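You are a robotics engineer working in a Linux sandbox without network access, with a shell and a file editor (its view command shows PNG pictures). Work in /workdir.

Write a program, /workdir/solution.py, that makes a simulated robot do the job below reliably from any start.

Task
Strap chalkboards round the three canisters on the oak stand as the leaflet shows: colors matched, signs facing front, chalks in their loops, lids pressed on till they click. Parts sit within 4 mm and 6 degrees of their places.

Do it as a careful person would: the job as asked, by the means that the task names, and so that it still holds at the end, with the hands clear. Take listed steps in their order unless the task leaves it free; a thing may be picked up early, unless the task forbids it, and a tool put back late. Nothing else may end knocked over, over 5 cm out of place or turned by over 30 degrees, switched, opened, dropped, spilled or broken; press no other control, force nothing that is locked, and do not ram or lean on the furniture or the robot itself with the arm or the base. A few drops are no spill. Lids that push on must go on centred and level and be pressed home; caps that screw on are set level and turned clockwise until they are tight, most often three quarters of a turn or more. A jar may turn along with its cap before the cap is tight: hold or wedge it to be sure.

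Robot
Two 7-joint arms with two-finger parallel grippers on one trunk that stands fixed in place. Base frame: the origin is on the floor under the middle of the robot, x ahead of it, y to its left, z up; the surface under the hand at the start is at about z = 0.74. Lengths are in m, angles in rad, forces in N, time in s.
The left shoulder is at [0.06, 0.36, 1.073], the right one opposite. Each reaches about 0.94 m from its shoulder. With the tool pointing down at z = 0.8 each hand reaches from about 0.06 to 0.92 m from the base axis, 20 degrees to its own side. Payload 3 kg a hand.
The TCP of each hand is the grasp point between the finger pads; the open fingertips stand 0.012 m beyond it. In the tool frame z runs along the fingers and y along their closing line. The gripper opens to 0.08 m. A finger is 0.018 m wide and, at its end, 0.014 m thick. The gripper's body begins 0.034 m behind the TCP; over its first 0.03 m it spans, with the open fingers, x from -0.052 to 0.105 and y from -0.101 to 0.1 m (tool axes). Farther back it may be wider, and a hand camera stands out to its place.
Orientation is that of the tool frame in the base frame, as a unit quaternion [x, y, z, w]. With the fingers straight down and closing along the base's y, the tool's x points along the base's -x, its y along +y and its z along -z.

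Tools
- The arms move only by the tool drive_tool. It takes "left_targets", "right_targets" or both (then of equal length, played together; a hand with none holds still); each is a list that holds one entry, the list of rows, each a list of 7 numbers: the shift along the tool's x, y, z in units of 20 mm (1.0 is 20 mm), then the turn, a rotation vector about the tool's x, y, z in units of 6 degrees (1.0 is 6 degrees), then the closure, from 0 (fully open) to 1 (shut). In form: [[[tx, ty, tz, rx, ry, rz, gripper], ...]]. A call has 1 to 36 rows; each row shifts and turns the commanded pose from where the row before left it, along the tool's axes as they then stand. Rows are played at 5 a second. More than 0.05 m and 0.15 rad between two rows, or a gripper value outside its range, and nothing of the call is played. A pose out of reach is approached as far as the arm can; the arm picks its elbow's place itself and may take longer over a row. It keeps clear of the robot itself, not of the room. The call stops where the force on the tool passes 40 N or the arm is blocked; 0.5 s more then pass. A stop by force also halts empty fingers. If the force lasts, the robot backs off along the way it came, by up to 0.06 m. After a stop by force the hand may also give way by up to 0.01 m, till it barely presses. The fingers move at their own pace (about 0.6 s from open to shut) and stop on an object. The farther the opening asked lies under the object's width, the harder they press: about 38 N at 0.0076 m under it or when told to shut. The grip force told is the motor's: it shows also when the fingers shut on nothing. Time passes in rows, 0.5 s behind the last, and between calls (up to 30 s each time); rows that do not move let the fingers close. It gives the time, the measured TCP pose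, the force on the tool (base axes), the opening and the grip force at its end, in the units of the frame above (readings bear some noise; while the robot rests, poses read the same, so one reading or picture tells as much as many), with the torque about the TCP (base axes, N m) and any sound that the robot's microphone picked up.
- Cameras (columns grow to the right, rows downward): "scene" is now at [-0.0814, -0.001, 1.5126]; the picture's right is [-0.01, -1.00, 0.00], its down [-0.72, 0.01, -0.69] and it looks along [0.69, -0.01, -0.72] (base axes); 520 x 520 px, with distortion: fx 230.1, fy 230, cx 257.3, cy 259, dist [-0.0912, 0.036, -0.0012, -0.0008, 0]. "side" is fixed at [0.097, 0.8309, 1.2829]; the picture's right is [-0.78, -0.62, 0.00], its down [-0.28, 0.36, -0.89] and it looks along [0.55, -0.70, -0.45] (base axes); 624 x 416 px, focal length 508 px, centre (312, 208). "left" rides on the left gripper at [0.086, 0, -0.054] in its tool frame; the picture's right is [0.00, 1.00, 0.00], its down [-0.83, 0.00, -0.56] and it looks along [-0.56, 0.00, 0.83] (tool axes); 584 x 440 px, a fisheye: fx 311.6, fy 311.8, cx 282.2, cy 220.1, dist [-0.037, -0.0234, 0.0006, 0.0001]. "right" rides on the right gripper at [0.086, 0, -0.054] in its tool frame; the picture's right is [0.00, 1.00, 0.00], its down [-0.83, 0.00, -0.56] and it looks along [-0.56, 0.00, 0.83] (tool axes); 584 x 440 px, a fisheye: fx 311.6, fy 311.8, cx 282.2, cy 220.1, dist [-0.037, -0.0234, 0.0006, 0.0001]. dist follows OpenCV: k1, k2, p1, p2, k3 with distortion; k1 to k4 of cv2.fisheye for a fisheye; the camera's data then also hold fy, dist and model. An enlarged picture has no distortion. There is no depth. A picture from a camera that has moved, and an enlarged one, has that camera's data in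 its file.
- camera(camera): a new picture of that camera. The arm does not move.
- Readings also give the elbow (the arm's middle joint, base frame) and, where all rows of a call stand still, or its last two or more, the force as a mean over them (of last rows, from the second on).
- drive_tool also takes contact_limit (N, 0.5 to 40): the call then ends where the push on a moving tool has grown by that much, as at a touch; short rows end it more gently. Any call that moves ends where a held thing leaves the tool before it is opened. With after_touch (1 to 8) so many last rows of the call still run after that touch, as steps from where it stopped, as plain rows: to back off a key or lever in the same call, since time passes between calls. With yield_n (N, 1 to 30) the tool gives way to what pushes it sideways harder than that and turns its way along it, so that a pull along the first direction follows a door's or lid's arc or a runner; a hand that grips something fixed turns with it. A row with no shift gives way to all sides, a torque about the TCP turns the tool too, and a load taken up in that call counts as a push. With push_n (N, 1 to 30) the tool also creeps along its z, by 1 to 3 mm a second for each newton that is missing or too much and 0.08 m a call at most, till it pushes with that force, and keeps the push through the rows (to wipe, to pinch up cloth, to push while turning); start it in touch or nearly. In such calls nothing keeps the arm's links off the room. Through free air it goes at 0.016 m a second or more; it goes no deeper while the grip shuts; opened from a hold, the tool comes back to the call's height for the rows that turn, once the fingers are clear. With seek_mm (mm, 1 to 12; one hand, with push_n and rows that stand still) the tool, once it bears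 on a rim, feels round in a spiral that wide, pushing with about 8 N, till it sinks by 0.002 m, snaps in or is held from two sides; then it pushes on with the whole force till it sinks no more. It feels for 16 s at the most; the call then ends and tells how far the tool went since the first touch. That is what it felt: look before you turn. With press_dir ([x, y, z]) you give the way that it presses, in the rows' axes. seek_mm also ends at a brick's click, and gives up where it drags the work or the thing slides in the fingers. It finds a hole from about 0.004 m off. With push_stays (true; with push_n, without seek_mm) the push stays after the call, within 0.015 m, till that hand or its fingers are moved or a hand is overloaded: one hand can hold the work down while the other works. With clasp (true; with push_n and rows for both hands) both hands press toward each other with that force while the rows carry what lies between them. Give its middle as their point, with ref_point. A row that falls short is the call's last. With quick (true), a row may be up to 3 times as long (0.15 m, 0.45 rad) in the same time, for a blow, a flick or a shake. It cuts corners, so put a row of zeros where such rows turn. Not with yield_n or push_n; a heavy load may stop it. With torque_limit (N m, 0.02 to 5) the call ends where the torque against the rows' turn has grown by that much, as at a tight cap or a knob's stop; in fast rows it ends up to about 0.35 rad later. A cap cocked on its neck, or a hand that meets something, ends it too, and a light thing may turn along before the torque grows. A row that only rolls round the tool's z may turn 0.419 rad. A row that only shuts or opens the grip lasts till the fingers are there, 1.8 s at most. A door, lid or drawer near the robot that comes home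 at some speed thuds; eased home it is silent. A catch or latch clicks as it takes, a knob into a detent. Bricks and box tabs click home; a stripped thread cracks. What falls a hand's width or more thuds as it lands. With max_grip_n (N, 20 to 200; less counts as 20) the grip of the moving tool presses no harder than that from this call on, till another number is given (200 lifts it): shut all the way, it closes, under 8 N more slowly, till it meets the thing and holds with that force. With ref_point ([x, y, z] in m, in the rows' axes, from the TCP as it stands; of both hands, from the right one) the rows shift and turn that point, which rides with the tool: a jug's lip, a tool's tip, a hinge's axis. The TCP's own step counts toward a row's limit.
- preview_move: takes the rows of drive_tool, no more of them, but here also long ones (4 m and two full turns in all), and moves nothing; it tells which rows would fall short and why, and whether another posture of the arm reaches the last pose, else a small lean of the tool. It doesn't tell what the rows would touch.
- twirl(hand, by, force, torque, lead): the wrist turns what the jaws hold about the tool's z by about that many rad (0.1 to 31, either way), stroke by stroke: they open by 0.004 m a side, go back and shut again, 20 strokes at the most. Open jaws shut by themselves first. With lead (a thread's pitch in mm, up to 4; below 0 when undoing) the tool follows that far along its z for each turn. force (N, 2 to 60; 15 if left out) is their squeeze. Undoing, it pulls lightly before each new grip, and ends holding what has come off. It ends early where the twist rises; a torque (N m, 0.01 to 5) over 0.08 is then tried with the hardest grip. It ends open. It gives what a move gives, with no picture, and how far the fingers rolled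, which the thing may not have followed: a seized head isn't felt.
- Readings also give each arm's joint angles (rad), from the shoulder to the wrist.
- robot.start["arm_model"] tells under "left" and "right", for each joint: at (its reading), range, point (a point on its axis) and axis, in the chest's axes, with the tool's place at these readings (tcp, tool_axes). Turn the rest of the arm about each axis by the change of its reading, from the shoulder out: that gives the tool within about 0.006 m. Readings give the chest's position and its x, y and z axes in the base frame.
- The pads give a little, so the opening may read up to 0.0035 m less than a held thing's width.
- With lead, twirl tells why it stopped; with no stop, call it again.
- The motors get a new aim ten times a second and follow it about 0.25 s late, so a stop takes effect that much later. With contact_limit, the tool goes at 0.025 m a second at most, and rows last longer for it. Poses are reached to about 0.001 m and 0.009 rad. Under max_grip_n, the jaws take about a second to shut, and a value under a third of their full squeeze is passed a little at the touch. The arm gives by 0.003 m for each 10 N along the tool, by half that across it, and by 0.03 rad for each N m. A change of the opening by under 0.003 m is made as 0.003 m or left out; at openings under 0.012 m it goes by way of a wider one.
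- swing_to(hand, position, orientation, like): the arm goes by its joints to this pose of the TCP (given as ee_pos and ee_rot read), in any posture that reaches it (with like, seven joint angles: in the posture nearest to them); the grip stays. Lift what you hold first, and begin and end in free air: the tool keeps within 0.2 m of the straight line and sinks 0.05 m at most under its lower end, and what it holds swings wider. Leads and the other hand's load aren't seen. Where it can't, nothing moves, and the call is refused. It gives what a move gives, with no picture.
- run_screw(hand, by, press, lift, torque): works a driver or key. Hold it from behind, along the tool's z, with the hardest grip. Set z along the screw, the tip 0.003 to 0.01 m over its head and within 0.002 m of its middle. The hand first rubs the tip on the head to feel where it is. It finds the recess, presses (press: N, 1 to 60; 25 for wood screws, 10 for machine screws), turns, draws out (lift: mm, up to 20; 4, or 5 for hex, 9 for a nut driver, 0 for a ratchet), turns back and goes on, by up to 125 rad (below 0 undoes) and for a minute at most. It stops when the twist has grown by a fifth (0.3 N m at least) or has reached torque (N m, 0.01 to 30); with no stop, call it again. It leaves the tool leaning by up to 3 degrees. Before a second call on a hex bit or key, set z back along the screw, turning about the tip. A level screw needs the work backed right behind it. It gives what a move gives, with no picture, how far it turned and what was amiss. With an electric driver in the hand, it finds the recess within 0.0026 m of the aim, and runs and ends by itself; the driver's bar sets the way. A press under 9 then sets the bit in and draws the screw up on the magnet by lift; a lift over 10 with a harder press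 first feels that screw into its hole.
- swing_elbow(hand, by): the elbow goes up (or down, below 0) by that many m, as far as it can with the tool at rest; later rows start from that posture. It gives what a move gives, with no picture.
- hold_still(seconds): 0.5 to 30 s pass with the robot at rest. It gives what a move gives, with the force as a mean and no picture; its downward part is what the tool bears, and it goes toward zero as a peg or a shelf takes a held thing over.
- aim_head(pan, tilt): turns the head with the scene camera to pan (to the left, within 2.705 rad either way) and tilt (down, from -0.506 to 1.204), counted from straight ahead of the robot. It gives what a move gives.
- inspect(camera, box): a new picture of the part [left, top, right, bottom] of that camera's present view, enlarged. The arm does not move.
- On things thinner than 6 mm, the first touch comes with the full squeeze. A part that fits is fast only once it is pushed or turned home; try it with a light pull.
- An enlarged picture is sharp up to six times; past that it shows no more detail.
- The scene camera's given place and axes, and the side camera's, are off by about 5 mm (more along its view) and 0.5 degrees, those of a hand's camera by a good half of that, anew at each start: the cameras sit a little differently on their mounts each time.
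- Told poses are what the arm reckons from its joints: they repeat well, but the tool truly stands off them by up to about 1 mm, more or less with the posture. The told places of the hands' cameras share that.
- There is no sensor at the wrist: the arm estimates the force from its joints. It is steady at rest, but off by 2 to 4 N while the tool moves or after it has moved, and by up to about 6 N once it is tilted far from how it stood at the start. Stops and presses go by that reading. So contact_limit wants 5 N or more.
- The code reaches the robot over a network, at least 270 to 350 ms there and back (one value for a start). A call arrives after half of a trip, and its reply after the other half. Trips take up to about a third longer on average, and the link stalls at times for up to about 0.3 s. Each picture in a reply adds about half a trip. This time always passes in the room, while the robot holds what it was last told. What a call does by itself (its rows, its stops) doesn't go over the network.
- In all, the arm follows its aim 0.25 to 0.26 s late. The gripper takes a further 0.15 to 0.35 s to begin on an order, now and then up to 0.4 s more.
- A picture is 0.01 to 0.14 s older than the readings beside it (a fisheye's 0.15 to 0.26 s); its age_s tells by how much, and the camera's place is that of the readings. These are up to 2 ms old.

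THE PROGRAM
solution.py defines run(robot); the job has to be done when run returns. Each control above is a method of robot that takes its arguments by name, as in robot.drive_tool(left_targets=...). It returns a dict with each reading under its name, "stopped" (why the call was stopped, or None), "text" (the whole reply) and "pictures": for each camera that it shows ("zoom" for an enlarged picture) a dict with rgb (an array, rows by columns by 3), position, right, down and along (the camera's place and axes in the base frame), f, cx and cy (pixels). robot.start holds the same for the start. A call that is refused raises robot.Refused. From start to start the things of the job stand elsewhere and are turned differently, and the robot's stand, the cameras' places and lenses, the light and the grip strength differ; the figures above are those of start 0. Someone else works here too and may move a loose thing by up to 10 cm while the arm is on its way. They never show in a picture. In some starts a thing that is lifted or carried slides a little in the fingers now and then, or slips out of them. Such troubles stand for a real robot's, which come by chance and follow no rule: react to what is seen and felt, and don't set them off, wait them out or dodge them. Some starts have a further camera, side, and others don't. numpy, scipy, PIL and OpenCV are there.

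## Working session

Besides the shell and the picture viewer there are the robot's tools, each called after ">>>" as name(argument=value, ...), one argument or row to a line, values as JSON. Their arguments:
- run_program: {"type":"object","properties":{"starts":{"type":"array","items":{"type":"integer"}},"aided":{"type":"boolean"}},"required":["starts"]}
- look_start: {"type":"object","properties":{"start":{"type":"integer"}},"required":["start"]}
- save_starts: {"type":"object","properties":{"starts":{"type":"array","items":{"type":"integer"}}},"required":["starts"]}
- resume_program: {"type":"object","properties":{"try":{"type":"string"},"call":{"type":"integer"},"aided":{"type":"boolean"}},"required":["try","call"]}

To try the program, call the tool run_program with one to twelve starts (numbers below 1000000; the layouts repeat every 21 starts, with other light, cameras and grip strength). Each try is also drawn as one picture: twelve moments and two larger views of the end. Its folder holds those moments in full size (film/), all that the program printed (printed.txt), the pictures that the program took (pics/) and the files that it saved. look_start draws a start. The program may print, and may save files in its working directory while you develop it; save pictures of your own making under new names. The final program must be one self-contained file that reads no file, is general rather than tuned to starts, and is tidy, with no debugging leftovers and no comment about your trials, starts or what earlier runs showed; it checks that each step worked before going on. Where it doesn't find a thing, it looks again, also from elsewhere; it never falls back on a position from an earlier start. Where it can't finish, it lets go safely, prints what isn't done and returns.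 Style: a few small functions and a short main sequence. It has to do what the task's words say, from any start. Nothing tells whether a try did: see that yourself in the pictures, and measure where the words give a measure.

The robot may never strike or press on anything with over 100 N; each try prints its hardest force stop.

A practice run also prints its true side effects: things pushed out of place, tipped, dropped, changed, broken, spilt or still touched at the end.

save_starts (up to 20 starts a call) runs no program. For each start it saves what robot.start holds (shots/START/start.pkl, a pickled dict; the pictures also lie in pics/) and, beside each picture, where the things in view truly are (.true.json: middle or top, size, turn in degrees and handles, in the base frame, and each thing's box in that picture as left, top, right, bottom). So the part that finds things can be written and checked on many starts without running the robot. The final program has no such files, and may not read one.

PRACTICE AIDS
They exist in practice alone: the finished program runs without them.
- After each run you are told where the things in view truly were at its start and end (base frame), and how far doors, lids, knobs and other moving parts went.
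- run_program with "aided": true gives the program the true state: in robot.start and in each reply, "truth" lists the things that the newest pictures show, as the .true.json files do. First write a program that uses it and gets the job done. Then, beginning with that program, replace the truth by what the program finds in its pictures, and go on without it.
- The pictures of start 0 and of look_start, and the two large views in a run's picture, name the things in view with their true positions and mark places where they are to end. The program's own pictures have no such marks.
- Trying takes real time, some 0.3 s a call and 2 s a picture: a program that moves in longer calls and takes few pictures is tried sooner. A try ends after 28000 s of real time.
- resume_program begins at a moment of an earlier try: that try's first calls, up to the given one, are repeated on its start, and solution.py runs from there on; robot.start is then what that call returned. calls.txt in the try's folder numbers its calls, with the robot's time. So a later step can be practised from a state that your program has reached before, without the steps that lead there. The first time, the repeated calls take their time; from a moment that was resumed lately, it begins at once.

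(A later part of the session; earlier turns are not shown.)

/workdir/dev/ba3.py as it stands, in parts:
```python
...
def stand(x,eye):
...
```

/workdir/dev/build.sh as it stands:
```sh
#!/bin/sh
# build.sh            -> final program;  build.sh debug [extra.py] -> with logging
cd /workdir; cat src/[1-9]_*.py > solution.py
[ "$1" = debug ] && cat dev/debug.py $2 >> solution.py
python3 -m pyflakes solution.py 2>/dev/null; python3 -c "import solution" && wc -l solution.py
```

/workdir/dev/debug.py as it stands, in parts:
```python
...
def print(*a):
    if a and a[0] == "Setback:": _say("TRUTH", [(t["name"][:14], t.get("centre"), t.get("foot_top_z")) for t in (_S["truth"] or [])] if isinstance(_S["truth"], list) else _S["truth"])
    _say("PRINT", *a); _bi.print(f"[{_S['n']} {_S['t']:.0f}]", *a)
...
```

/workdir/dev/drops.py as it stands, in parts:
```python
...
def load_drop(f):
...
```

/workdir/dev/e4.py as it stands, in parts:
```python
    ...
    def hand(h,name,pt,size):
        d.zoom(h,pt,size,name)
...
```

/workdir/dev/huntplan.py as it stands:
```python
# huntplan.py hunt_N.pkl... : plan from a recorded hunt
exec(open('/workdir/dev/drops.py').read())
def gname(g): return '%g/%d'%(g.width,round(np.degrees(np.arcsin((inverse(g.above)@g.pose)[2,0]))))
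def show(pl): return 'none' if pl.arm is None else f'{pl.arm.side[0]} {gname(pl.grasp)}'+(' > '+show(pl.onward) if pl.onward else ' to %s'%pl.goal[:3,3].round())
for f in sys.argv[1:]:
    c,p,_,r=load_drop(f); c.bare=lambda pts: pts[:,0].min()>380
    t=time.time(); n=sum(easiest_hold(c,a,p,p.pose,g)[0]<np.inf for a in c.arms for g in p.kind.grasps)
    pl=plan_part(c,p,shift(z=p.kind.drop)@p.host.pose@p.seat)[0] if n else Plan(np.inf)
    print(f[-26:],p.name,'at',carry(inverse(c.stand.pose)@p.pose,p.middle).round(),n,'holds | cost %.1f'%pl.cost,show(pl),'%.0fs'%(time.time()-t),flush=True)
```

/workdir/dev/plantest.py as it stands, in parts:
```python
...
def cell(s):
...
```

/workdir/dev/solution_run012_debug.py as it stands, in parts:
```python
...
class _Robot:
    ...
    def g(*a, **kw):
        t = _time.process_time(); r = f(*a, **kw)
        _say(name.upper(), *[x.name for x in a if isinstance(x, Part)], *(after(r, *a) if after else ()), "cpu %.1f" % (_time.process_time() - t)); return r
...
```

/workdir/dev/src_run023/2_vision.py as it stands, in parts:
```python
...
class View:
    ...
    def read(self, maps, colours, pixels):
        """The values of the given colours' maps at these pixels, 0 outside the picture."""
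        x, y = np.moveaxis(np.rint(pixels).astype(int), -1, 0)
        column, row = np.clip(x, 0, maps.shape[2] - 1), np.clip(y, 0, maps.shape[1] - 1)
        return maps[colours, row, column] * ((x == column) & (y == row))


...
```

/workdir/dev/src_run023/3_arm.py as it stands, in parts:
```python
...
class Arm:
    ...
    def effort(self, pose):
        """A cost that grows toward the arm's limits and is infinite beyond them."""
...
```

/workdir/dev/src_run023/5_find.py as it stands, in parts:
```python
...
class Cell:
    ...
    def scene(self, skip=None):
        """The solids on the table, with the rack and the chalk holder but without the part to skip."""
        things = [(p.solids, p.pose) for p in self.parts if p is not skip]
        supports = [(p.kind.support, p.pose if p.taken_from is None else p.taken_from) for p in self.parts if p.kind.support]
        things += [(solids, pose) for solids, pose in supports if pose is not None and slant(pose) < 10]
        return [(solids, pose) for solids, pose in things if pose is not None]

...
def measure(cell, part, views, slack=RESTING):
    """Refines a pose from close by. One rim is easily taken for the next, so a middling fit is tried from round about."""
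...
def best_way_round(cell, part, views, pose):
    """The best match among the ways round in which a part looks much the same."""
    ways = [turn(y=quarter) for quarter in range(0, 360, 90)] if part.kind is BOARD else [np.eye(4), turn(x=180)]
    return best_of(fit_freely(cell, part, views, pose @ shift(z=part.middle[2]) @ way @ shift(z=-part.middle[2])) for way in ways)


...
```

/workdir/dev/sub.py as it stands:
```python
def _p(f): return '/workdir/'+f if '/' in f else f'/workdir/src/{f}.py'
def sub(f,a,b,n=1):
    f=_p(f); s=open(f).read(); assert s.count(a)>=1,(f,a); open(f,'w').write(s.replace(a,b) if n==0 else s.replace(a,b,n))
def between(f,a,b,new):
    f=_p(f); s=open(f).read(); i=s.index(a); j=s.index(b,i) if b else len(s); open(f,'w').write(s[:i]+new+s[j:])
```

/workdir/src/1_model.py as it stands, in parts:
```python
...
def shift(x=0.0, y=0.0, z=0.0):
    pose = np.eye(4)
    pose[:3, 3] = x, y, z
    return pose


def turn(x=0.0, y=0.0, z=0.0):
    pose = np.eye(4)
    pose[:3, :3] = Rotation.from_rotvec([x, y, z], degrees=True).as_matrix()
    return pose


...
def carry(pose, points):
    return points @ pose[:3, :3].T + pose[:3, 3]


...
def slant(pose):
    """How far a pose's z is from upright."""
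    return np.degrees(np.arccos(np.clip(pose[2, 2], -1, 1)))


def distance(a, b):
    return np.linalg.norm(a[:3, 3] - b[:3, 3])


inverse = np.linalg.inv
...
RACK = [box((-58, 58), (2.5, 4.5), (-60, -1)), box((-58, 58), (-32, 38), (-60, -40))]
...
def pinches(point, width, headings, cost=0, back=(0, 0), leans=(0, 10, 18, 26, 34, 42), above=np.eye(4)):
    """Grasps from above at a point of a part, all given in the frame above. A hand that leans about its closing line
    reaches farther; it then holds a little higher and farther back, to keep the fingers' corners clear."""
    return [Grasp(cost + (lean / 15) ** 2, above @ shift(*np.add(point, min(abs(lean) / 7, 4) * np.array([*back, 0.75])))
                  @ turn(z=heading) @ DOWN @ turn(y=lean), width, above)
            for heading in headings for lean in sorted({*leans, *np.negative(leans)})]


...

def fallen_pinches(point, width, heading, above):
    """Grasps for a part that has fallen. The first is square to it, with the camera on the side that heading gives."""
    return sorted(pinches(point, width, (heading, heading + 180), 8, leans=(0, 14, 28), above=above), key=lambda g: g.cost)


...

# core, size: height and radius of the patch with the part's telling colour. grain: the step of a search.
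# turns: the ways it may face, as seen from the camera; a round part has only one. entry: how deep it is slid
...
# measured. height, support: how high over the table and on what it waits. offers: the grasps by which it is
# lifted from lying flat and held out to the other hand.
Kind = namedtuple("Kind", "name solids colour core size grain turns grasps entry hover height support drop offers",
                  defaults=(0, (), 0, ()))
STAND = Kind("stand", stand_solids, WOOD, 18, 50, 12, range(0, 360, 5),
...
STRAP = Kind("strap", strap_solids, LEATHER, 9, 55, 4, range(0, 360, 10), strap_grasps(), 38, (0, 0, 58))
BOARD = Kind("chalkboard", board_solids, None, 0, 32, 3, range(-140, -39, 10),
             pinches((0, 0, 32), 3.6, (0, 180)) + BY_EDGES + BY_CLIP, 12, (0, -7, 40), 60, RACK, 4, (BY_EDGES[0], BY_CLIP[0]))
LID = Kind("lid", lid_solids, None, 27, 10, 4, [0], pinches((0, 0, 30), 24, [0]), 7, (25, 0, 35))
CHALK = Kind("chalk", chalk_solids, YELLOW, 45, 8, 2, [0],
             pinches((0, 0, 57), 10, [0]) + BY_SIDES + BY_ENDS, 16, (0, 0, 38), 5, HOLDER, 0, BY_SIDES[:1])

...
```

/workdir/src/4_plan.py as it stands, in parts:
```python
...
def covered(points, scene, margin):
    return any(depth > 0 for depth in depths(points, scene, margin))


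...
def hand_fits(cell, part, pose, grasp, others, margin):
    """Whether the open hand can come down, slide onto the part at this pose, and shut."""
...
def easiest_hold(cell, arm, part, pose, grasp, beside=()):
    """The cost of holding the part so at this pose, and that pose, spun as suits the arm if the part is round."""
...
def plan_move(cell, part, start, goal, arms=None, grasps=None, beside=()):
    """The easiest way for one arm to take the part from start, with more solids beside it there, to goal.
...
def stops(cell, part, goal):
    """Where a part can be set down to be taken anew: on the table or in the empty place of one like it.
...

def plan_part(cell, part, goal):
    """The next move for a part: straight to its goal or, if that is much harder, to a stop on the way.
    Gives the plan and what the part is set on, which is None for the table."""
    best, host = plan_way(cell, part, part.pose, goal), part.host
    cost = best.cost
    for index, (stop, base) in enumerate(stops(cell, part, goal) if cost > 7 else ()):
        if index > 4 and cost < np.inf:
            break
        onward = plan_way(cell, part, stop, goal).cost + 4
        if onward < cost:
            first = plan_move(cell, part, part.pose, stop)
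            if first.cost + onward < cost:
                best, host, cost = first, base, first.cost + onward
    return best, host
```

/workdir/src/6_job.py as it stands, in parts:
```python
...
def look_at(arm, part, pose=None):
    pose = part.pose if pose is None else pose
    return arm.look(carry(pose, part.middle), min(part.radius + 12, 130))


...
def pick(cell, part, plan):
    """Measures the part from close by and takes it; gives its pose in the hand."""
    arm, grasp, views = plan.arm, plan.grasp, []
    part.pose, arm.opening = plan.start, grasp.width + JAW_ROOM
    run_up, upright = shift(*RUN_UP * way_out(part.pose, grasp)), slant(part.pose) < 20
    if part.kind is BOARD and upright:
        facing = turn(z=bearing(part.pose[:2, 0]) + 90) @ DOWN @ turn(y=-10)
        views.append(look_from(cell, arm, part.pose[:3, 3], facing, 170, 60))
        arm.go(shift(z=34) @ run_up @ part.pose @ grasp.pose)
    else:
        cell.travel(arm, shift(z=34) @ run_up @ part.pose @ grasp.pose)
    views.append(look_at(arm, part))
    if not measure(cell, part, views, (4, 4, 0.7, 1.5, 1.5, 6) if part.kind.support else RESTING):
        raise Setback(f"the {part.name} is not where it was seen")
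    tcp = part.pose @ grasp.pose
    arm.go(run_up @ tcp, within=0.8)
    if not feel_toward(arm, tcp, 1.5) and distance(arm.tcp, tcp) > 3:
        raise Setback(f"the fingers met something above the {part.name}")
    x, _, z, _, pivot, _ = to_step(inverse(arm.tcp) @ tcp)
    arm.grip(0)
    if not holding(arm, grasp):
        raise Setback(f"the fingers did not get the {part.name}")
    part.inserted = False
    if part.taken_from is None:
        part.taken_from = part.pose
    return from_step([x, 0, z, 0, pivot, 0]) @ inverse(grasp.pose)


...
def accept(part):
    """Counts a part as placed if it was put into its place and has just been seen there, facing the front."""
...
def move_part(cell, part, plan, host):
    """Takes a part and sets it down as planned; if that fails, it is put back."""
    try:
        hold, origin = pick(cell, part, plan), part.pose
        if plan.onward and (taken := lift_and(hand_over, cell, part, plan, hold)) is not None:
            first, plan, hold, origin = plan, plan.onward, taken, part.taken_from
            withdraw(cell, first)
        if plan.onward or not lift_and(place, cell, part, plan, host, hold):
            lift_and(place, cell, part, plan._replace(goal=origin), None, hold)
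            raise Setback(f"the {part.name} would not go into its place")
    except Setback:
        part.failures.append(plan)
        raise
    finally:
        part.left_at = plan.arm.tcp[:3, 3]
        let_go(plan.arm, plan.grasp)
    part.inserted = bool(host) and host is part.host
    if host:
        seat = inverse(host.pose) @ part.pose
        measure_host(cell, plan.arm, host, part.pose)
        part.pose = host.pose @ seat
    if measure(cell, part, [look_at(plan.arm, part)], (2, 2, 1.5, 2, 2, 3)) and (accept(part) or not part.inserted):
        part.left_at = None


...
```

```bash
cd /workdir; cat dev/drops.py dev/cover.py dev/drop.py; ls runs/*/hunt_*.pkl | sed 's/runs\///' | tr '\n' ' '; cat dev/debug.py
```

```text
exec(open('/workdir/dev/heads.py').read())
def mkview(raw,cam,fg=()):
    v=View(raw,cam,fg); v.rgb=raw['rgb']; return v
def load_drop(f):
    r=pickle.load(open(f,'rb')); s=r['state']; cams=[]
    for (m,w),n in zip(s['cams'],('scene','left','right')):
        c=Cam(); c.mount,c.white,c.name=m,w,n; cams.append(c)
    c=offline(cams[0],[]); c.level=s['level']; c.views=[mkview(v,cams[0]) for v in r['head']]
    for a,k in zip(c.arms,cams[1:]): a.camera=k
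    for p in c.parts: p.local,p.taken_from,p.inserted,p.placed=s['parts'][p.name]
    part=[p for p in c.parts if p.name==r['name']][0]
    hand=[mkview(raw,cams[1 if r['side']=='left' else 2],[(PALM+finger_solids(gap),tcp)]) for raw,tcp,gap in r['hand']]
    return c,part,hand,r
def all_drops(run='015'):
    o=[]
    for f in sorted(glob.glob(f'/workdir/runs/{run}_start*/drop_*.pkl')):
        r=pickle.load(open(f,'rb')); t=r['truth']
        if t and len(r['hand'])==2 and not(t['tilt']<3 and t['centre'][2] in(.776,.8)) and t['centre'][2]>.7: o.append((r['name'].split()[0],f))
    return [f for _,f in sorted(o)]
exec(open('/workdir/dev/drops.py').read())
rng=np.random.default_rng(int(sys.argv[2]))
c,p,_,r=load_drop(sys.argv[1]); others=c.scene(p)
sets={'across20':flat_pinches((-20,0,8.2),10,180,turn(y=90)),'across9':flat_pinches((-9,0,8.2),10,180,turn(y=90)),'across3':flat_pinches((-2,0,8.2),10,180,turn(y=90)),'ends':flat_pinches((-30.7,0,8.2),61.4,90,turn(y=90)),
 'skew':[g for s in(-18,18) for g in flat_pinches((-30.7,0,8.2),61.4,90+s,turn(y=90))],
 'steep':pinches((-30.7,0,9),61.4,(90,270),8,leans=(38,),above=turn(y=90))+pinches((-9,0,9),10,(0,180),8,leans=(38,),above=turn(y=90))}
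R=[]
while len(R)<80:
    x,y,a=rng.uniform(-186,186),-rng.uniform(65,170),rng.uniform(0,180)
    pose=c.stand.pose@shift(x,y,5.3)@turn(z=a)@turn(y=-90)@shift(z=-30.7)
    if covered(carry(pose,p.outline),others,0): continue
    row=[]
    for k,gs in sets.items():
        row.append(any(min(arm.effort(pose@s@g.pose) for arm in c.arms)<np.inf and hand_fits(c,p,pose@s,g,others,1.5) for g in gs for s in (np.eye(4),shift(z=61.4)@turn(y=180)@turn(z=180))))
    R.append([y,*row])
R=np.array(R,float); B=R[:,1:]>0
print(list(sets),B.mean(0).round(2),'base',B[:,[0,1,3]].any(1).mean(),*['+%s %.2f'%(k,B[:,[0,1,3,i]].any(1).mean()) for i,k in enumerate(sets) if i in(2,4,5)],'all',B.any(1).mean())
for lo,hi in((65,90),(90,120),(120,170)):
    m=(-R[:,0]>lo)&(-R[:,0]<=hi); print(lo,hi,m.sum(),B[m][:,[0,1,3]].any(1).mean().round(2),B[m].any(1).mean().round(2))

# ---- development only: artificial drops, with a record of how the part lies afterwards
import random as _random
_TRIES = globals().get("_TRIES", 5)
_CHANCE = globals().get("_CHANCE", {"chalkboard": 1, "chalk": 1, "lid": 0.5, "strap": 0.35, "canister": 0.35})
_D = {"arm": None, "done": set(), "fell": None, "skip": set()}
_getattr = _Robot.__getattr__
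def _patched(s, name):
    call = _getattr(s, name)
    if name != "drive_tool" or not _D["arm"]: return call
    def drop(**kw):
        key = _D["arm"].side + "_targets"; rows = kw[key][0]; _D["arm"], k = None, min(_D["rng"].randint(2, 9), len(rows) - 2)
        rows = rows[:k + 3]
        for r in rows[k:]: r[6] = max(0, 1 - (_D["gap"] + 14) / 80)
        r = call(**{key: [rows]}); r["stopped"] = "the held thing left the tool (made)"; return r
    return drop
_Robot.__getattr__ = _patched
_bring = Cell.bring
def _bring_drop(cell, arm, goal, part, hold):
    _D.setdefault("rng", _random.Random(int(cell.stand.pose[0, 3] * 1e4)))
    if part.name not in _D["done"] and _D["rng"].random() < _CHANCE.get(part.kind.name, 0):
        _D.update(arm=arm, gap=arm.gap, fell=(part, arm))
    _D["done"].add(part.name)
    try: _bring(cell, arm, goal, part, hold)
    finally:
        if _D["fell"]: arm.grip(0)
Cell.bring = _bring_drop
_move_part = move_part
def move_part(cell, part, plan, host):
    try: _move_part(cell, part, plan, host)
    finally:
        if _D["fell"]:
            arm, where, _D["fell"] = plan.arm, plan.arm.tcp[:3, 3].copy(), None
            near = lambda T: sorted([t for t in T if t["name"].endswith(part.kind.name)], key=lambda t: np.linalg.norm(np.array(t["centre"][:2]) * 1e3 - where[:2]))
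            mine = lambda T: [t for t in near(T) if (part.kind.colour is not None or COLOUR_NAMES[part.colour] in t["name"]) and not any(
                p is not part and p.kind is part.kind and p.pose is not None and np.linalg.norm(carry(p.pose, p.middle) - np.array(t["centre"]) * 1e3) < 12 for p in cell.parts)]
            T = mine(arm.robot.camera(camera=arm.side).get("truth", [])); n0 = _S["n"]
            photograph_table(cell); T = T or mine(arm.robot.camera(camera="scene").get("truth", []))
            t = T[0] if T else None
            _say("DROPPED", part.name, where, t and {k: t.get(k) for k in ("centre", "yaw", "tilt", "foot_top_z")}, "stand", to_step(cell.stand.pose)[[0, 1, 5]])
019_start40/hunt_199.pkl 019_start40/hunt_228.pkl 019_start41/hunt_75.pkl 019_start42/hunt_75.pkl 019_start44/hunt_104.pkl 019_start44/hunt_75.pkl 019_start45/hunt_203.pkl 019_start45/hunt_353.pkl 019_start45/hunt_407.pkl 019_start47/hunt_363.pkl 019_start47/hunt_392.pkl 019_start48/hunt_125.pkl 019_start50/hunt_97.pkl 019_start51/hunt_321.pkl 019_start51/hunt_419.pkl 019_start51/hunt_481.pkl 019_start51/hunt_498.pkl 021_start64/hunt_249.pkl 021_start64/hunt_311.pkl 021_start64/hunt_384.pkl 021_start64/hunt_401.pkl 021_start64/hunt_509.pkl 021_start64/hunt_607.pkl 021_start70/hunt_276.pkl 021_start70/hunt_340.pkl 021_start70/hunt_514.pkl 021_start70/hunt_593.pkl 021_start70/hunt_686.pkl 021_start72/hunt_101.pkl 021_start72/hunt_170.pkl 021_start72/hunt_202.pkl 021_start72/hunt_362.pkl 021_start72/hunt_405.pkl 021_start72/hunt_422.pkl 021_start72/hunt_553.pkl 021_start72/hunt_615.pkl 021_start72/hunt_632.pkl 021_start72/hunt_649.pkl 021_start72/hunt_666.pkl 021_start72/hunt_683.pkl 021_start79/hunt_272.pkl 021_start79/hunt_289.pkl 021_start79/hunt_486.pkl 021_start79/hunt_541.pkl 022_start110/hunt_104.pkl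 022_start112/hunt_201.pkl 022_start114/hunt_168.pkl 022_start114/hunt_197.pkl 022_start115/hunt_224.pkl 022_start115/hunt_449.pkl 022_start115/hunt_490.pkl 022_start115/hunt_507.pkl 022_start118/hunt_365.pkl 022_start119/hunt_168.pkl 022_start120/hunt_288.pkl 023_start130/hunt_253.pkl 023_start130/hunt_281.pkl 023_start130/hunt_308.pkl 023_start130/hunt_372.pkl 023_start130/hunt_401.pkl 023_start130/hunt_428.pkl 023_start130/hunt_456.pkl 023_start130/hunt_484.pkl 023_start130/hunt_511.pkl 023_start130/hunt_538.pkl 023_start130/hunt_668.pkl 023_start130/hunt_770.pkl 023_start130/hunt_97.pkl 023_start131/hunt_215.pkl 023_start131/hunt_323.pkl 023_start131/hunt_366.pkl 023_start131/hunt_383.pkl 023_start131/hunt_442.pkl 023_start131/hunt_509.pkl 023_start131/hunt_566.pkl 023_start131/hunt_597.pkl 023_start131/hunt_679.pkl 023_start131/hunt_85.pkl 023_start132/hunt_111.pkl 023_start132/hunt_153.pkl 023_start132/hunt_307.pkl 023_start132/hunt_348.pkl 023_start132/hunt_365.pkl 023_start132/hunt_392.pkl 023_start132/hunt_426.pkl 023_start132/hunt_538.pkl 023_start132/hunt_565.pkl 023_start132/hunt_591.pkl 023_start132/hunt_666.pkl 023_start133/hunt_152.pkl 023_start133/hunt_211.pkl 023_start133/hunt_341.pkl 023_start133/hunt_369.pkl 023_start133/hunt_396.pkl 023_start133/hunt_460.pkl 023_start133/hunt_551.pkl 023_start133/hunt_580.pkl 023_start133/hunt_609.pkl 023_start133/hunt_637.pkl 023_start133/hunt_666.pkl 023_start133/hunt_693.pkl 023_start133/hunt_720.pkl 023_start133/hunt_748.pkl 023_start133/hunt_797.pkl 023_start133/hunt_87.pkl 023_start133/hunt_902.pkl 023_start134/hunt_109.pkl 023_start134/hunt_213.pkl 023_start134/hunt_443.pkl 023_start134/hunt_526.pkl 023_start134/hunt_594.pkl 023_start135/hunt_260.pkl 023_start135/hunt_326.pkl 023_start135/hunt_362.pkl 023_start135/hunt_403.pkl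 023_start135/hunt_420.pkl 023_start135/hunt_485.pkl 023_start135/hunt_547.pkl 023_start135/hunt_577.pkl 023_start135/hunt_636.pkl 023_start135/hunt_711.pkl 023_start135/hunt_787.pkl 023_start135/hunt_822.pkl 023_start135/hunt_85.pkl 024_start130/hunt_275.pkl 024_start130/hunt_292.pkl 024_start130/hunt_318.pkl 024_start130/hunt_335.pkl 024_start130/hunt_487.pkl 024_start130/hunt_543.pkl 024_start133/hunt_157.pkl 024_start133/hunt_264.pkl 024_start133/hunt_293.pkl 024_start133/hunt_332.pkl 024_start133/hunt_371.pkl 024_start133/hunt_440.pkl 024_start133/hunt_457.pkl 024_start133/hunt_474.pkl 024_start133/hunt_491.pkl 024_start133/hunt_654.pkl 024_start133/hunt_694.pkl 024_start136/hunt_227.pkl 024_start136/hunt_289.pkl 024_start136/hunt_306.pkl 024_start136/hunt_323.pkl 024_start136/hunt_340.pkl 024_start136/hunt_357.pkl 024_start137/hunt_277.pkl 024_start137/hunt_316.pkl 024_start137/hunt_423.pkl 024_start137/hunt_511.pkl 024_start137/hunt_766.pkl 

# ======== development only: logging
import time as _time, pickle as _pickle, traceback as _tb, os as _os, builtins as _bi
np.set_printoptions(precision=2, suppress=True, linewidth=200)
_LOG = open("log.txt", "w"); _S = {"t": 0, "n": 0, "k": 0, "truth": {}, "cpu": 0}
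def _say(*a):
    _bi.print(f"[{_S['n']:3d} {_S['t']:6.1f}]", *a, file=_LOG); _LOG.flush()
def print(*a):
    if a and a[0] == "Setback:": _say("TRUTH", [(t["name"][:14], t.get("centre"), t.get("foot_top_z")) for t in (_S["truth"] or [])] if isinstance(_S["truth"], list) else _S["truth"])
    _say("PRINT", *a); _bi.print(f"[{_S['n']} {_S['t']:.0f}]", *a)
class _Robot:
    def __init__(s, r): s._r = r; s.start = r.start; s.Refused = r.Refused
    def __getattr__(s, name):
        def call(**kw):
            try: r = getattr(s._r, name)(**kw)
            except s.Refused as e: _say("PRINT REFUSED", name, e); raise
            _S["n"] += 1; _S["t"] = r.get("t", _S["t"])
            if r.get("truth"): _S["truth"] = r["truth"]
            if name == "drive_tool":
                h = "left" if "left_targets" in kw else "right"
                extra = [l for l in r["text"].split("\n") if l and not l.startswith(("left", "right", "chest", "head", "t:", "stop"))]
                _say("   drive", h[0], len(kw[h + "_targets"][0]), np.array(r[h + "_ee_pos"]) * 1e3, "F", np.array(r[h + "_contact_force"]), "gap %.1f" % (r[h + "_finger_gap"] * 1e3), np.array(r[h + "_joint angles"]).round(1) if len(kw[h + "_targets"][0]) > 9 and "contact_limit" not in kw else "",
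                     {k: v for k, v in kw.items() if "targets" not in k} or "", "STOP " + str(r["stopped"])[11:75] if r["stopped"] else "", extra or "")
            if name == "swing_to": _say("   SWING", kw["hand"], np.array(r[kw["hand"] + "_ee_pos"]) * 1e3, np.array(r[kw["hand"] + "_joint angles"]).round(1), np.array(kw["like"]).round(1), r["stopped"] or "")
            return r
        return call
_vinit = View.__init__
def _view_init(s, picture, camera, foreground=()):
    _vinit(s, picture, camera, foreground); s.rgb = picture["rgb"]; s.n = _S["n"]
    s.raw = {k: v for k, v in picture.items()}
    _os.makedirs("v", exist_ok=True); cv2.imwrite(f"v/{s.n}.png", s.rgb[..., ::-1])
View.__init__ = _view_init
_fit = fit
def fit(sg, frame, slack, mount_slack=(0,) * 6, reach=8, **kw):
    p0 = sg[0][0].pose; m0 = sg[0][1].camera.mount
    share = _fit(sg, frame, slack, mount_slack, reach, **kw)
    p, v = sg[0][:2]; head = v.camera.name == "scene"; _S["k"] += 1
    rec = dict(k=_S["k"], kind=p.kind.name, colour=p.colour, name=p.name, before=p0, after=p.pose, frame=frame, slack=slack, reach=reach, share=share, mount=m0, cam=v.camera.name, white=v.camera.white,
               views=[(x[1].n, {k: a for k, a in x[1].raw.items() if k != "rgb"}, [([tuple(s) for s in so], po) for so, po in x[2]]) for x in sg])
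    if not head and slack != (8, 8, 12, 10, 10, 10):
        with open("fits.pkl", "ab") as f: _pickle.dump(rec, f)
        _say(f" fit#{_S['k']}", p.name, v.camera.name, [x[1].n for x in sg], "share %.2f" % share, "moved", to_step(inverse(frame) @ p.pose @ inverse(p0) @ frame), "at", to_step(p.pose))
    if any(mount_slack): _say(" mount", v.camera.name, to_step(v.camera.mount), "share %.2f" % share)
    return share
def _wrap(name, after=None):
    f = globals()[name]
    def g(*a, **kw):
        t = _time.process_time(); r = f(*a, **kw)
        _say(name.upper(), *[x.name for x in a if isinstance(x, Part)], *(after(r, *a) if after else ()), "cpu %.1f" % (_time.process_time() - t)); return r
    globals()[name] = g
_wrap("survey", lambda r, c: [" ".join("%s:%s" % (p.name[:2] + p.name[-6:-1].split("(")[-1][:1], "None" if p.pose is None else "%.0f,%.0f,%.0f" % tuple(to_step(p.pose)[[0, 1, 5]])) for p in c.parts if not p.placed or p is c.stand)])
_wrap("find", lambda r, c, p, *a: [r, None if p.pose is None else to_step(p.pose)])
_wrap("find_fallen", lambda r, c, p, v, pt, g: ["%.2f" % r.share, "at", pt, None if r.pose is None else (carry(r.pose, p.middle), "tilt %.0f" % slant(r.pose))])
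def _state(cell):
    return dict(level=cell.level, cams=[(c.mount, c.white) for c in (cell.head, *(a.camera for a in cell.arms))],
                parts={p.name: (p.local, p.taken_from, p.inserted, p.placed) for p in cell.parts})
def _hunted(r, c, p):
    _pickle.dump(dict(name=p.name, state=_state(c), head=[], hand=[], side="left"), open(f"hunt_{_S['n']}.pkl", "wb"))
    return [carry(p.pose, p.middle), "tilt %.0f az %.0f" % (slant(p.pose), bearing(p.pose[:2, 2]))]
_wrap("hunt", _hunted)
def _gname(g): return "%g/%d" % (g.width, round(np.degrees(np.arcsin((inverse(g.above) @ g.pose)[2, 0]))))
def _show(pl): return "none" if pl.arm is None else f"{pl.arm.side} {_gname(pl.grasp)}" + (" > " + _show(pl.onward) if pl.onward else f" goal {to_step(pl.goal)}")
_wrap("plan_part", lambda r, c, p, g: ["cost %.1f" % r[0].cost, _show(r[0]), "on", r[1] and r[1].name])
_wrap("hand_over", lambda r, *a: [to_step(r)])
_wrap("plan_turn", lambda r, c, p: ["cost %.1f" % r.cost, r.arm and r.arm.side, r.arm and to_step(r.goal)])
_wrap("lower", lambda r, arm, tcp, e: [r, "off", to_step(shift(*arm.tcp[:3, 3]) @ inverse(shift(*tcp[:3, 3])))[:3]])
_wrap("measure_in_hand", lambda r, c, arm, p, h: ["change", to_step(r @ inverse(h))])
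_accept = accept
def accept(p):
    r = _accept(p)
    if p.inserted and p.pose is not None: _say("MISFIT", p.name, "%.2f" % np.linalg.norm(carry(p.error(), p.middle) - p.middle), r, to_step(p.error()))
    return r
_persist = persist
def persist(robot, action, tries): return _persist(robot, action, min(tries, globals().get("_TRIES", 99)))
_cinit = Cell.__init__
def _cell_init(s, robot): _cinit(s, robot); _S["cell"] = s
Cell.__init__ = _cell_init
def _nominal(p): return p.pose if p.host is None else _nominal(p.host) @ p.seat
_run = run
def run(robot):
    _R = _Robot(robot)
    try: _run(_R)
    except Exception: print(_tb.format_exc())
    _say("FINAL", [(t["name"], t["centre"], t["yaw"], t.get("tilt")) for t in _R.camera(camera="scene").get("truth", [])])
    for p in _S["cell"].parts:
        if p.placed and p.host:
            e = inverse(_nominal(p)) @ p.pose; _say("CHAIN", p.name, carry(e, p.middle) - p.middle, to_step(e)[3:])
    _say("END cpu", _time.process_time())
```

```bash
cd /workdir; export OMP_NUM_THREADS=1; timeout 550 python3 dev/huntplan.py runs/019_start51/hunt_419.pkl runs/019_start51/hunt_498.pkl runs/022_start115/hunt_449.pkl runs/022_start115/hunt_507.pkl 2>&1 | tail; cat > /tmp/p.py <<'E'
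exec(open('/workdir/dev/drops.py').read())
for f in sys.argv[1:]:
    c,p,_,r=load_drop(f); rel=inverse(c.stand.pose)@p.pose
    print(f,p.name,carry(rel,np.array([[0,0,0],[0,0,61.4]])).round(), [ (q.name[:8], carry(inverse(c.stand.pose),q.taken_from[:3,3]).round()) for q in c.parts if q.kind.support and q.taken_from is not None])
E
python3 /tmp/p.py runs/019_start51/hunt_498.pkl runs/022_start115/hunt_507.pkl
```

```text
s/019_start51/hunt_419.pkl chalk (green) at [  3. -80.   5.] 0 holds | cost inf none 13s
s/019_start51/hunt_498.pkl chalk (green) at [  3. -80.   5.] 0 holds | cost inf none 13s
/022_start115/hunt_449.pkl chalk (pink) at [ 53. -82.   6.] 0 holds | cost inf none 11s
/022_start115/hunt_507.pkl chalk (pink) at [ 53. -81.   6.] 0 holds | cost inf none 11s
runs/019_start51/hunt_498.pkl chalk (green) [[-27. -75.   6.]
 [ 33. -85.   5.]] [('chalkboa', array([  39., -134.,   60.])), ('chalkboa', array([-171., -119.,   60.])), ('chalkboa', array([ -66., -126.,   60.])), ('chalk (g', array([ 207., -199.,    6.])), ('chalk (p', array([ 168., -192.,    6.])), ('chalk (b', array([ 129., -186.,    6.]))]
runs/022_start115/hunt_507.pkl chalk (pink) [[ 82. -70.   5.]
 [ 25. -93.   6.]] [('chalkboa', array([  33., -196.,   59.])), ('chalkboa', array([-178., -190.,   62.])), ('chalkboa', array([ -73., -193.,   61.])), ('chalk (g', array([ 141., -262.,    5.])), ('chalk (p', array([ 215., -237.,    4.])), ('chalk (b', array([ 177., -249.,    5.]))]
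```

```bash
cd /workdir; cat > dev/cover2.py <<'E'
exec(open('/workdir/dev/drops.py').read())
rng=np.random.default_rng(1)
A=turn(y=90)
def fam(leans):
    yield 'ends',lambda l:[g for s in (0,-18,18,-9,9) for g in pinches((-30.7,0,8.2),61.4,(90+s,270+s),leans=(l,),above=A)]
    yield 'across',lambda l:[g for al in (3,12,30) for s in (0,-20,20) for g in pinches((-al,0,8.2),10,(s,180+s),leans=(l,),above=A)]
L=(0,14,21,28,35,42,49)
sets={(n,l):f(l) for n,f in fam(0) for l in L}
R=[];Y=[]
for f in sys.argv[1:]:
  c,p,_,r=load_drop(f); others=c.scene(p); n=0
  while n<14:
    x,y,a=rng.uniform(-150,186),-rng.uniform(68,100),rng.normal(0,25)
    pose=c.stand.pose@shift(x,y,5.3)@turn(z=a)@turn(y=-90)@shift(z=-30.7)
    if n==0 and slant(p.pose)>80 and slant(p.pose)<100:
        pose=p.pose if p.pose[2,0]>0 else p.pose@turn(z=180)
    if n and covered(carry(pose,p.outline),others,0): continue
    n+=1; row=[]
    for k,gs in sets.items():
        row.append(any(min(arm.effort(pose@s@g.pose) for arm in c.arms)<np.inf and hand_fits(c,p,pose@s,g,others,0) for g in gs for s in ((np.eye(4),shift(z=61.4)@turn(y=180)@turn(z=180)) if k[0]=='across' else (np.eye(4),))))
    base=any(easiest_hold(c,arm,p,pose,g)[0]<np.inf for g in p.kind.grasps for arm in c.arms)
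    R.append([base,*row]); print(f[-24:-4],carry(inverse(c.stand.pose)@pose,p.middle).round()[:2],'%.0f'%a,int(base),''.join('.#'[int(v)] for v in row[:7]),''.join('.#'[int(v)] for v in row[7:]),flush=True)
R=np.array(R); print(R.mean(0).round(2),R.any(1).mean())
E
export OMP_NUM_THREADS=1; (timeout 570 python3 dev/cover2.py runs/022_start115/hunt_507.pkl > /tmp/c1.txt 2>&1 &  timeout 570 python3 dev/cover2.py runs/019_start51/hunt_498.pkl > /tmp/c2.txt 2>&1; wait); cat /tmp/c1.txt /tmp/c2.txt
```

```text
22_start115/hunt_507 [ 53. -81.] 8 0 ....##. .......
22_start115/hunt_507 [169. -78.] 11 1 .###### .......
22_start115/hunt_507 [128. -81.] 9 0 ....... .......
22_start115/hunt_507 [-141.  -92.] 14 0 ....... .......
22_start115/hunt_507 [-39. -93.] -12 0 ....... .......
22_start115/hunt_507 [  2. -72.] -7 0 ....... .......
22_start115/hunt_507 [-82. -76.] 0 0 ....... .......
22_start115/hunt_507 [-56. -84.] 25 0 ....... .......
22_start115/hunt_507 [173. -91.] -4 1 ####### #######
22_start115/hunt_507 [-57. -73.] 5 0 ....... .......
22_start115/hunt_507 [-111.  -88.] -9 0 ....... .......
22_start115/hunt_507 [ 56. -97.] 17 1 #####.. .......
22_start115/hunt_507 [ 28. -83.] 4 0 ....... .......
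22_start115/hunt_507 [ 65. -95.] -17 1 ...##.. .......
[0.29 0.14 0.21 0.21 0.29 0.36 0.21 0.14 0.07 0.07 0.07 0.07 0.07 0.07 0.07] 0.35714285714285715
019_start51/hunt_498 [  3. -80.] 8 0 ....... .......
019_start51/hunt_498 [169. -78.] 11 0 ....... .......
019_start51/hunt_498 [128. -81.] 9 0 ....... .......
019_start51/hunt_498 [-82. -76.] 0 0 ....... .......
019_start51/hunt_498 [173. -91.] -4 1 ####... #######
019_start51/hunt_498 [-57. -73.] 5 0 ....... .......
019_start51/hunt_498 [ 28. -83.] 4 0 ....... .......
019_start51/hunt_498 [145. -83.] -8 0 ....... ...##..
019_start51/hunt_498 [131. -77.] -12 0 ....... .......
019_start51/hunt_498 [148. -89.] 19 0 ....... .......
019_start51/hunt_498 [132. -91.] -62 0 ....... ##.....
019_start51/hunt_498 [110. -93.] -4 0 ....... .......
019_start51/hunt_498 [-78. -72.] -1 0 ....... .......
019_start51/hunt_498 [114. -77.] -6 0 ....... .......
[0.07 0.07 0.07 0.07 0.07 0.   0.   0.   0.14 0.14 0.07 0.14 0.14 0.07 0.07] 0.21428571428571427
```

```bash
cd /workdir; cp -r src dev/src_run024; cat > /tmp/e.py <<'E'
exec(open('/workdir/dev/sub.py').read())
between('1_model','def fallen_pinches','# core, size:','''def fallen_pinches(point, width, heading, above, skews=(0,), leans=(0, 14, 28)):
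    """Grasps for a part that has fallen. The first is square to it, with the camera on the side that heading gives."""
    return sorted((grasp for skew in skews for grasp in pinches(
        point, width, (heading + skew, heading + skew + 180), 8 + abs(skew) / 4, leans=leans, above=above)), key=lambda g: g.cost)


ANYHOW = (0, -8, 8, -17, 17), range(0, 43, 7)
QUARTERS = [turn(y=quarter) for quarter in range(0, 360, 90)]
BY_EDGES = [grasp for quarter in QUARTERS for point, tipped in (((0, -20.5, 7.5), 90), ((0, -20.5, 10), 90), ((0, 0, 24), 0))
            for grasp in fallen_pinches(point, 66, 90, quarter @ turn(x=tipped))]
BY_CORNERS = [grasp for quarter in QUARTERS for point in ((0, -20.5, 7.5), (0, -20.5, 10.5), (0, -26, 10.5))
              for grasp in fallen_pinches(point, 66, 90, quarter @ turn(x=90), *ANYHOW)]
BY_CLIP = fallen_pinches((0, 7, 14.6), 13.5, -90, turn(x=-90)) + fallen_pinches((0, 7, 14.6), 19.5, 0, turn(x=-90))
BY_SIDES = [grasp for along in (20, 5) for grasp in fallen_pinches((-along, 0, 8.2), 10, 180, turn(y=90))]
BY_ENDS = fallen_pinches((-30.7, 0, 8.2), 61.4, 90, turn(y=90))
BY_TIPS = [grasp for along, width, heading in ((30.7, 61.4, 90), (3, 10, 180))
           for grasp in fallen_pinches((-along, 0, 8.2), width, heading, turn(y=90), *ANYHOW)]

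''')
sub('1_model','''# lifted from lying flat and held out to the other hand.
Kind = namedtuple("Kind", "name solids colour core size grain turns grasps entry hover height support drop offers",
                  defaults=(0, (), 0, ()))''','''# lifted from lying flat and held out to the other hand. rescues: those that only get it out of a tight spot.
Kind = namedtuple("Kind", "name solids colour core size grain turns grasps entry hover height support drop offers rescues",
                  defaults=(0, (), 0, (), ()))''')
sub('1_model','''range(-140, -39, 10),
             pinches((0, 0, 32), 3.6, (0, 180)) + BY_EDGES + BY_CLIP, 12, (0, -7, 40), 60, RACK, 4, (BY_EDGES[0], BY_CLIP[0]))''',
'''range(-140, -39, 10),
             pinches((0, 0, 32), 3.6, (0, 180)) + BY_EDGES + BY_CLIP, 12, (0, -7, 40),
             60, RACK, 4, (BY_EDGES[0], BY_CLIP[0]), BY_CORNERS)''')
sub('1_model','0, BY_SIDES[:1])','0, BY_SIDES[:1], BY_TIPS)')
sub('5_find','ways = [turn(y=quarter) for quarter in range(0, 360, 90)] if','ways = QUARTERS if')
sub('4_plan','def plan_part(','''def usable(cell, part, grasps):
    return [grasp for grasp in grasps if any(easiest_hold(cell, arm, part, part.pose, grasp)[0] < np.inf for arm in cell.arms)]


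def plan_part(''')
sub('4_plan','''    cost = best.cost
    for index, (stop, base) in enumerate(stops(cell, part, goal) if cost > 7 else ()):''','''    cost = best.cost
    grasps = cost > 7 and (usable(cell, part, part.kind.grasps) or usable(cell, part, part.kind.rescues))
    for index, (stop, base) in enumerate(stops(cell, part, goal) if grasps else ()):''')
sub('4_plan','first = plan_move(cell, part, part.pose, stop)','first = plan_move(cell, part, part.pose, stop, grasps=grasps)')
sub('6_job','and distance(arm.tcp, tcp) > 3:','and distance(arm.tcp, tcp) > 6:')
sub('6_job','''    if measure(cell, part, [look_at(plan.arm, part)], (2, 2, 1.5, 2, 2, 3)) and (accept(part) or not part.inserted):
''','''    seen = measure(cell, part, [look_at(plan.arm, part)], (2, 2, 1.5, 2, 2, 3))
    if seen and (accept(part) or not part.inserted and slant(part.pose) < 20):
''')
E
python3 /tmp/e.py; dev/build.sh; export OMP_NUM_THREADS=1; sed -i 's/ if n else Plan(np.inf)//' dev/huntplan.py
(timeout 570 python3 dev/huntplan.py runs/019_start51/hunt_498.pkl runs/022_start115/hunt_507.pkl runs/023_start130/hunt_253.pkl runs/023_start131/hunt_323.pkl > /tmp/c1.txt 2>&1 & timeout 570 python3 dev/huntplan.py runs/024_start130/hunt_275.pkl runs/024_start133/hunt_293.pkl runs/024_start136/hunt_227.pkl runs/024_start137/hunt_277.pkl > /tmp/c2.txt 2>&1; wait); cat /tmp/c1.txt /tmp/c2.txt
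```

```text
1409 solution.py
s/019_start51/hunt_498.pkl chalk (green) at [  3. -80.   5.] 0 holds | cost inf none 83s
/022_start115/hunt_507.pkl chalk (pink) at [ 53. -81.   6.] 0 holds | cost 33.1 r 61.4/35 to [484.  54. 745.] 108s
/023_start130/hunt_253.pkl chalkboard (green) at [-58. -76.  12.] 2 holds | cost 33.5 l 66/0 to [456. -53. 747.] 8s
/023_start131/hunt_323.pkl chalkboard (pink) at [ -7. -64.  38.] 2 holds | cost 37.0 l 66/28 to [744. -62. 824.] 2s
/024_start130/hunt_275.pkl chalkboard (blue) at [ 73. -72.  14.] 0 holds | cost 10.7 l 66/7 to [456.   7. 747.] 25s
/024_start133/hunt_293.pkl chalkboard (green) at [-27. -83.  12.] 0 holds | cost 28.0 r 66/7 to [463. -65. 748.] 25s
/024_start136/hunt_227.pkl chalkboard (green) at [-51. -73.  14.] 0 holds | cost 25.6 l 66/-7 to [453. -66. 748.] 23s
/024_start137/hunt_277.pkl chalkboard (pink) at [-100.  -99.    7.] 0 holds | cost 11.2 r 66/-14 to [448.  64. 748.] 18s
```

```bash
cd /workdir; cat /tmp/x.py
cat > /tmp/x.py <<'E'
_TRIES = 5
_CHANCE = {"chalkboard": 0.7, "chalk": 0.7}
E
cat /tmp/x.py dev/drop.py > /tmp/y.py; dev/build.sh debug /tmp/y.py; cat dev/sum.py
```

```text
_TRIES = 3
_CHANCE = {"chalkboard": 0.6, "chalk": 0.3}
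1540 solution.py
# sum.py RUNS... : per run one line of anything unusual, and the final true errors in the stand's frame
import sys,re,ast,numpy as np
for run in sys.argv[1:]:
    o=[]; cur=''; worst=0; fin=''; chain={}
    for l in open(run+'/log.txt'):
        n=l[1:l.index(' ',4 if l[1]==' ' else 1)].strip() if l[0]=='[' else ''; l=l[l.find(']')+1:].strip()
        if l.startswith('PLAN'):
            m=re.match(r'PLAN_PART (\w+) ?\(?(\w?)',l); cur=f'{m[1][:6]}-{m[2]}'
        elif l.startswith('MISFIT'):
            if 'False' in l: o.append(f'{n} {cur} MISFIT '+re.sub(' +',' ',l.split('False')[1]))
            else: worst=max(worst,float(l.split()[3]))
        elif l.startswith('LOWER False'): o.append(f'{n} {cur} CATCH%.0f'%float(re.findall(r'[-\d.]+',l.split('off')[1])[2]))
        elif l.startswith('MEAS'):
            v=np.array(re.search(r'\[(.*)\]',l)[1].split(),float)
            if abs(v[[0,2]]).max()>3 or abs(v[3:]).max()>4: o.append(f'{n} {cur} SLID'+str(v[[0,2,4]].round().tolist()).replace(' ','').replace('.0',''))
        elif l.startswith('PRINT') and 'complete' not in l: o.append(f'{n} {cur} !!'+('SLIP' if 'left the tool' in l else l[6:].replace('Setback: the ','')[:70]))
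        elif 'STOP' in l and 'passed its limit' in l or 'blocked' in l: o.append(f'{n} {cur} FORCE')
        elif l.startswith('CHAIN'):
            v=np.array(re.search(r'\[(.*?)\]',l)[1].split(),float); k=l.split()[1]; k=k[:2]+k[-1]; chain[k]=max(chain.get(k,0),np.linalg.norm(v))
        elif l.startswith('FINAL') and len(l)>10:
            T=ast.literal_eval(l[6:]); st=[t for t in T if 'stand' in t[0]][0]; a=np.radians(st[2]); R=np.array([[np.cos(a),np.sin(a)],[-np.sin(a),np.cos(a)]])
            nominal={'canister':(0,-4,795),'strap':(8.5,-8.4,811),'chalkboard':(0,-56.3,820),'lid':(0,-4,851),'chalk':(52.6,-4,836)}; e={}
            for name,c,yaw,tilt in T:
                k=name.split()[-1]
                if k in nominal:
                    p=R@(np.subtract(c[:2],st[1][:2])*1e3)-nominal[k][:2]; xs=[{'green':-116,'pink':0,'blue':116}[name.split()[0]]] if name.split()[0] in('green','pink','blue') else (-116,0,116)
                    d=min(np.linalg.norm([p[0]-x,p[1],c[2]*1e3-nominal[k][2]]) for x in xs); an=abs((yaw-st[2]+180)%360-180) if k in('strap','chalkboard') else 0
                    e[k]=np.maximum(e.get(k,0),[d,an,tilt or 0])
            fin=f'{len(T)} seen; '+' '.join('%s %.1f/%d/%d'%(k[:2]+k[-1],*v) for k,v in e.items())
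    print(run.split('/')[-1],'worst %.1f'%worst,fin,'| own',' '.join('%.1f'%v for v in chain.values())); 
    if o: print('    ',' | '.join(o))
```

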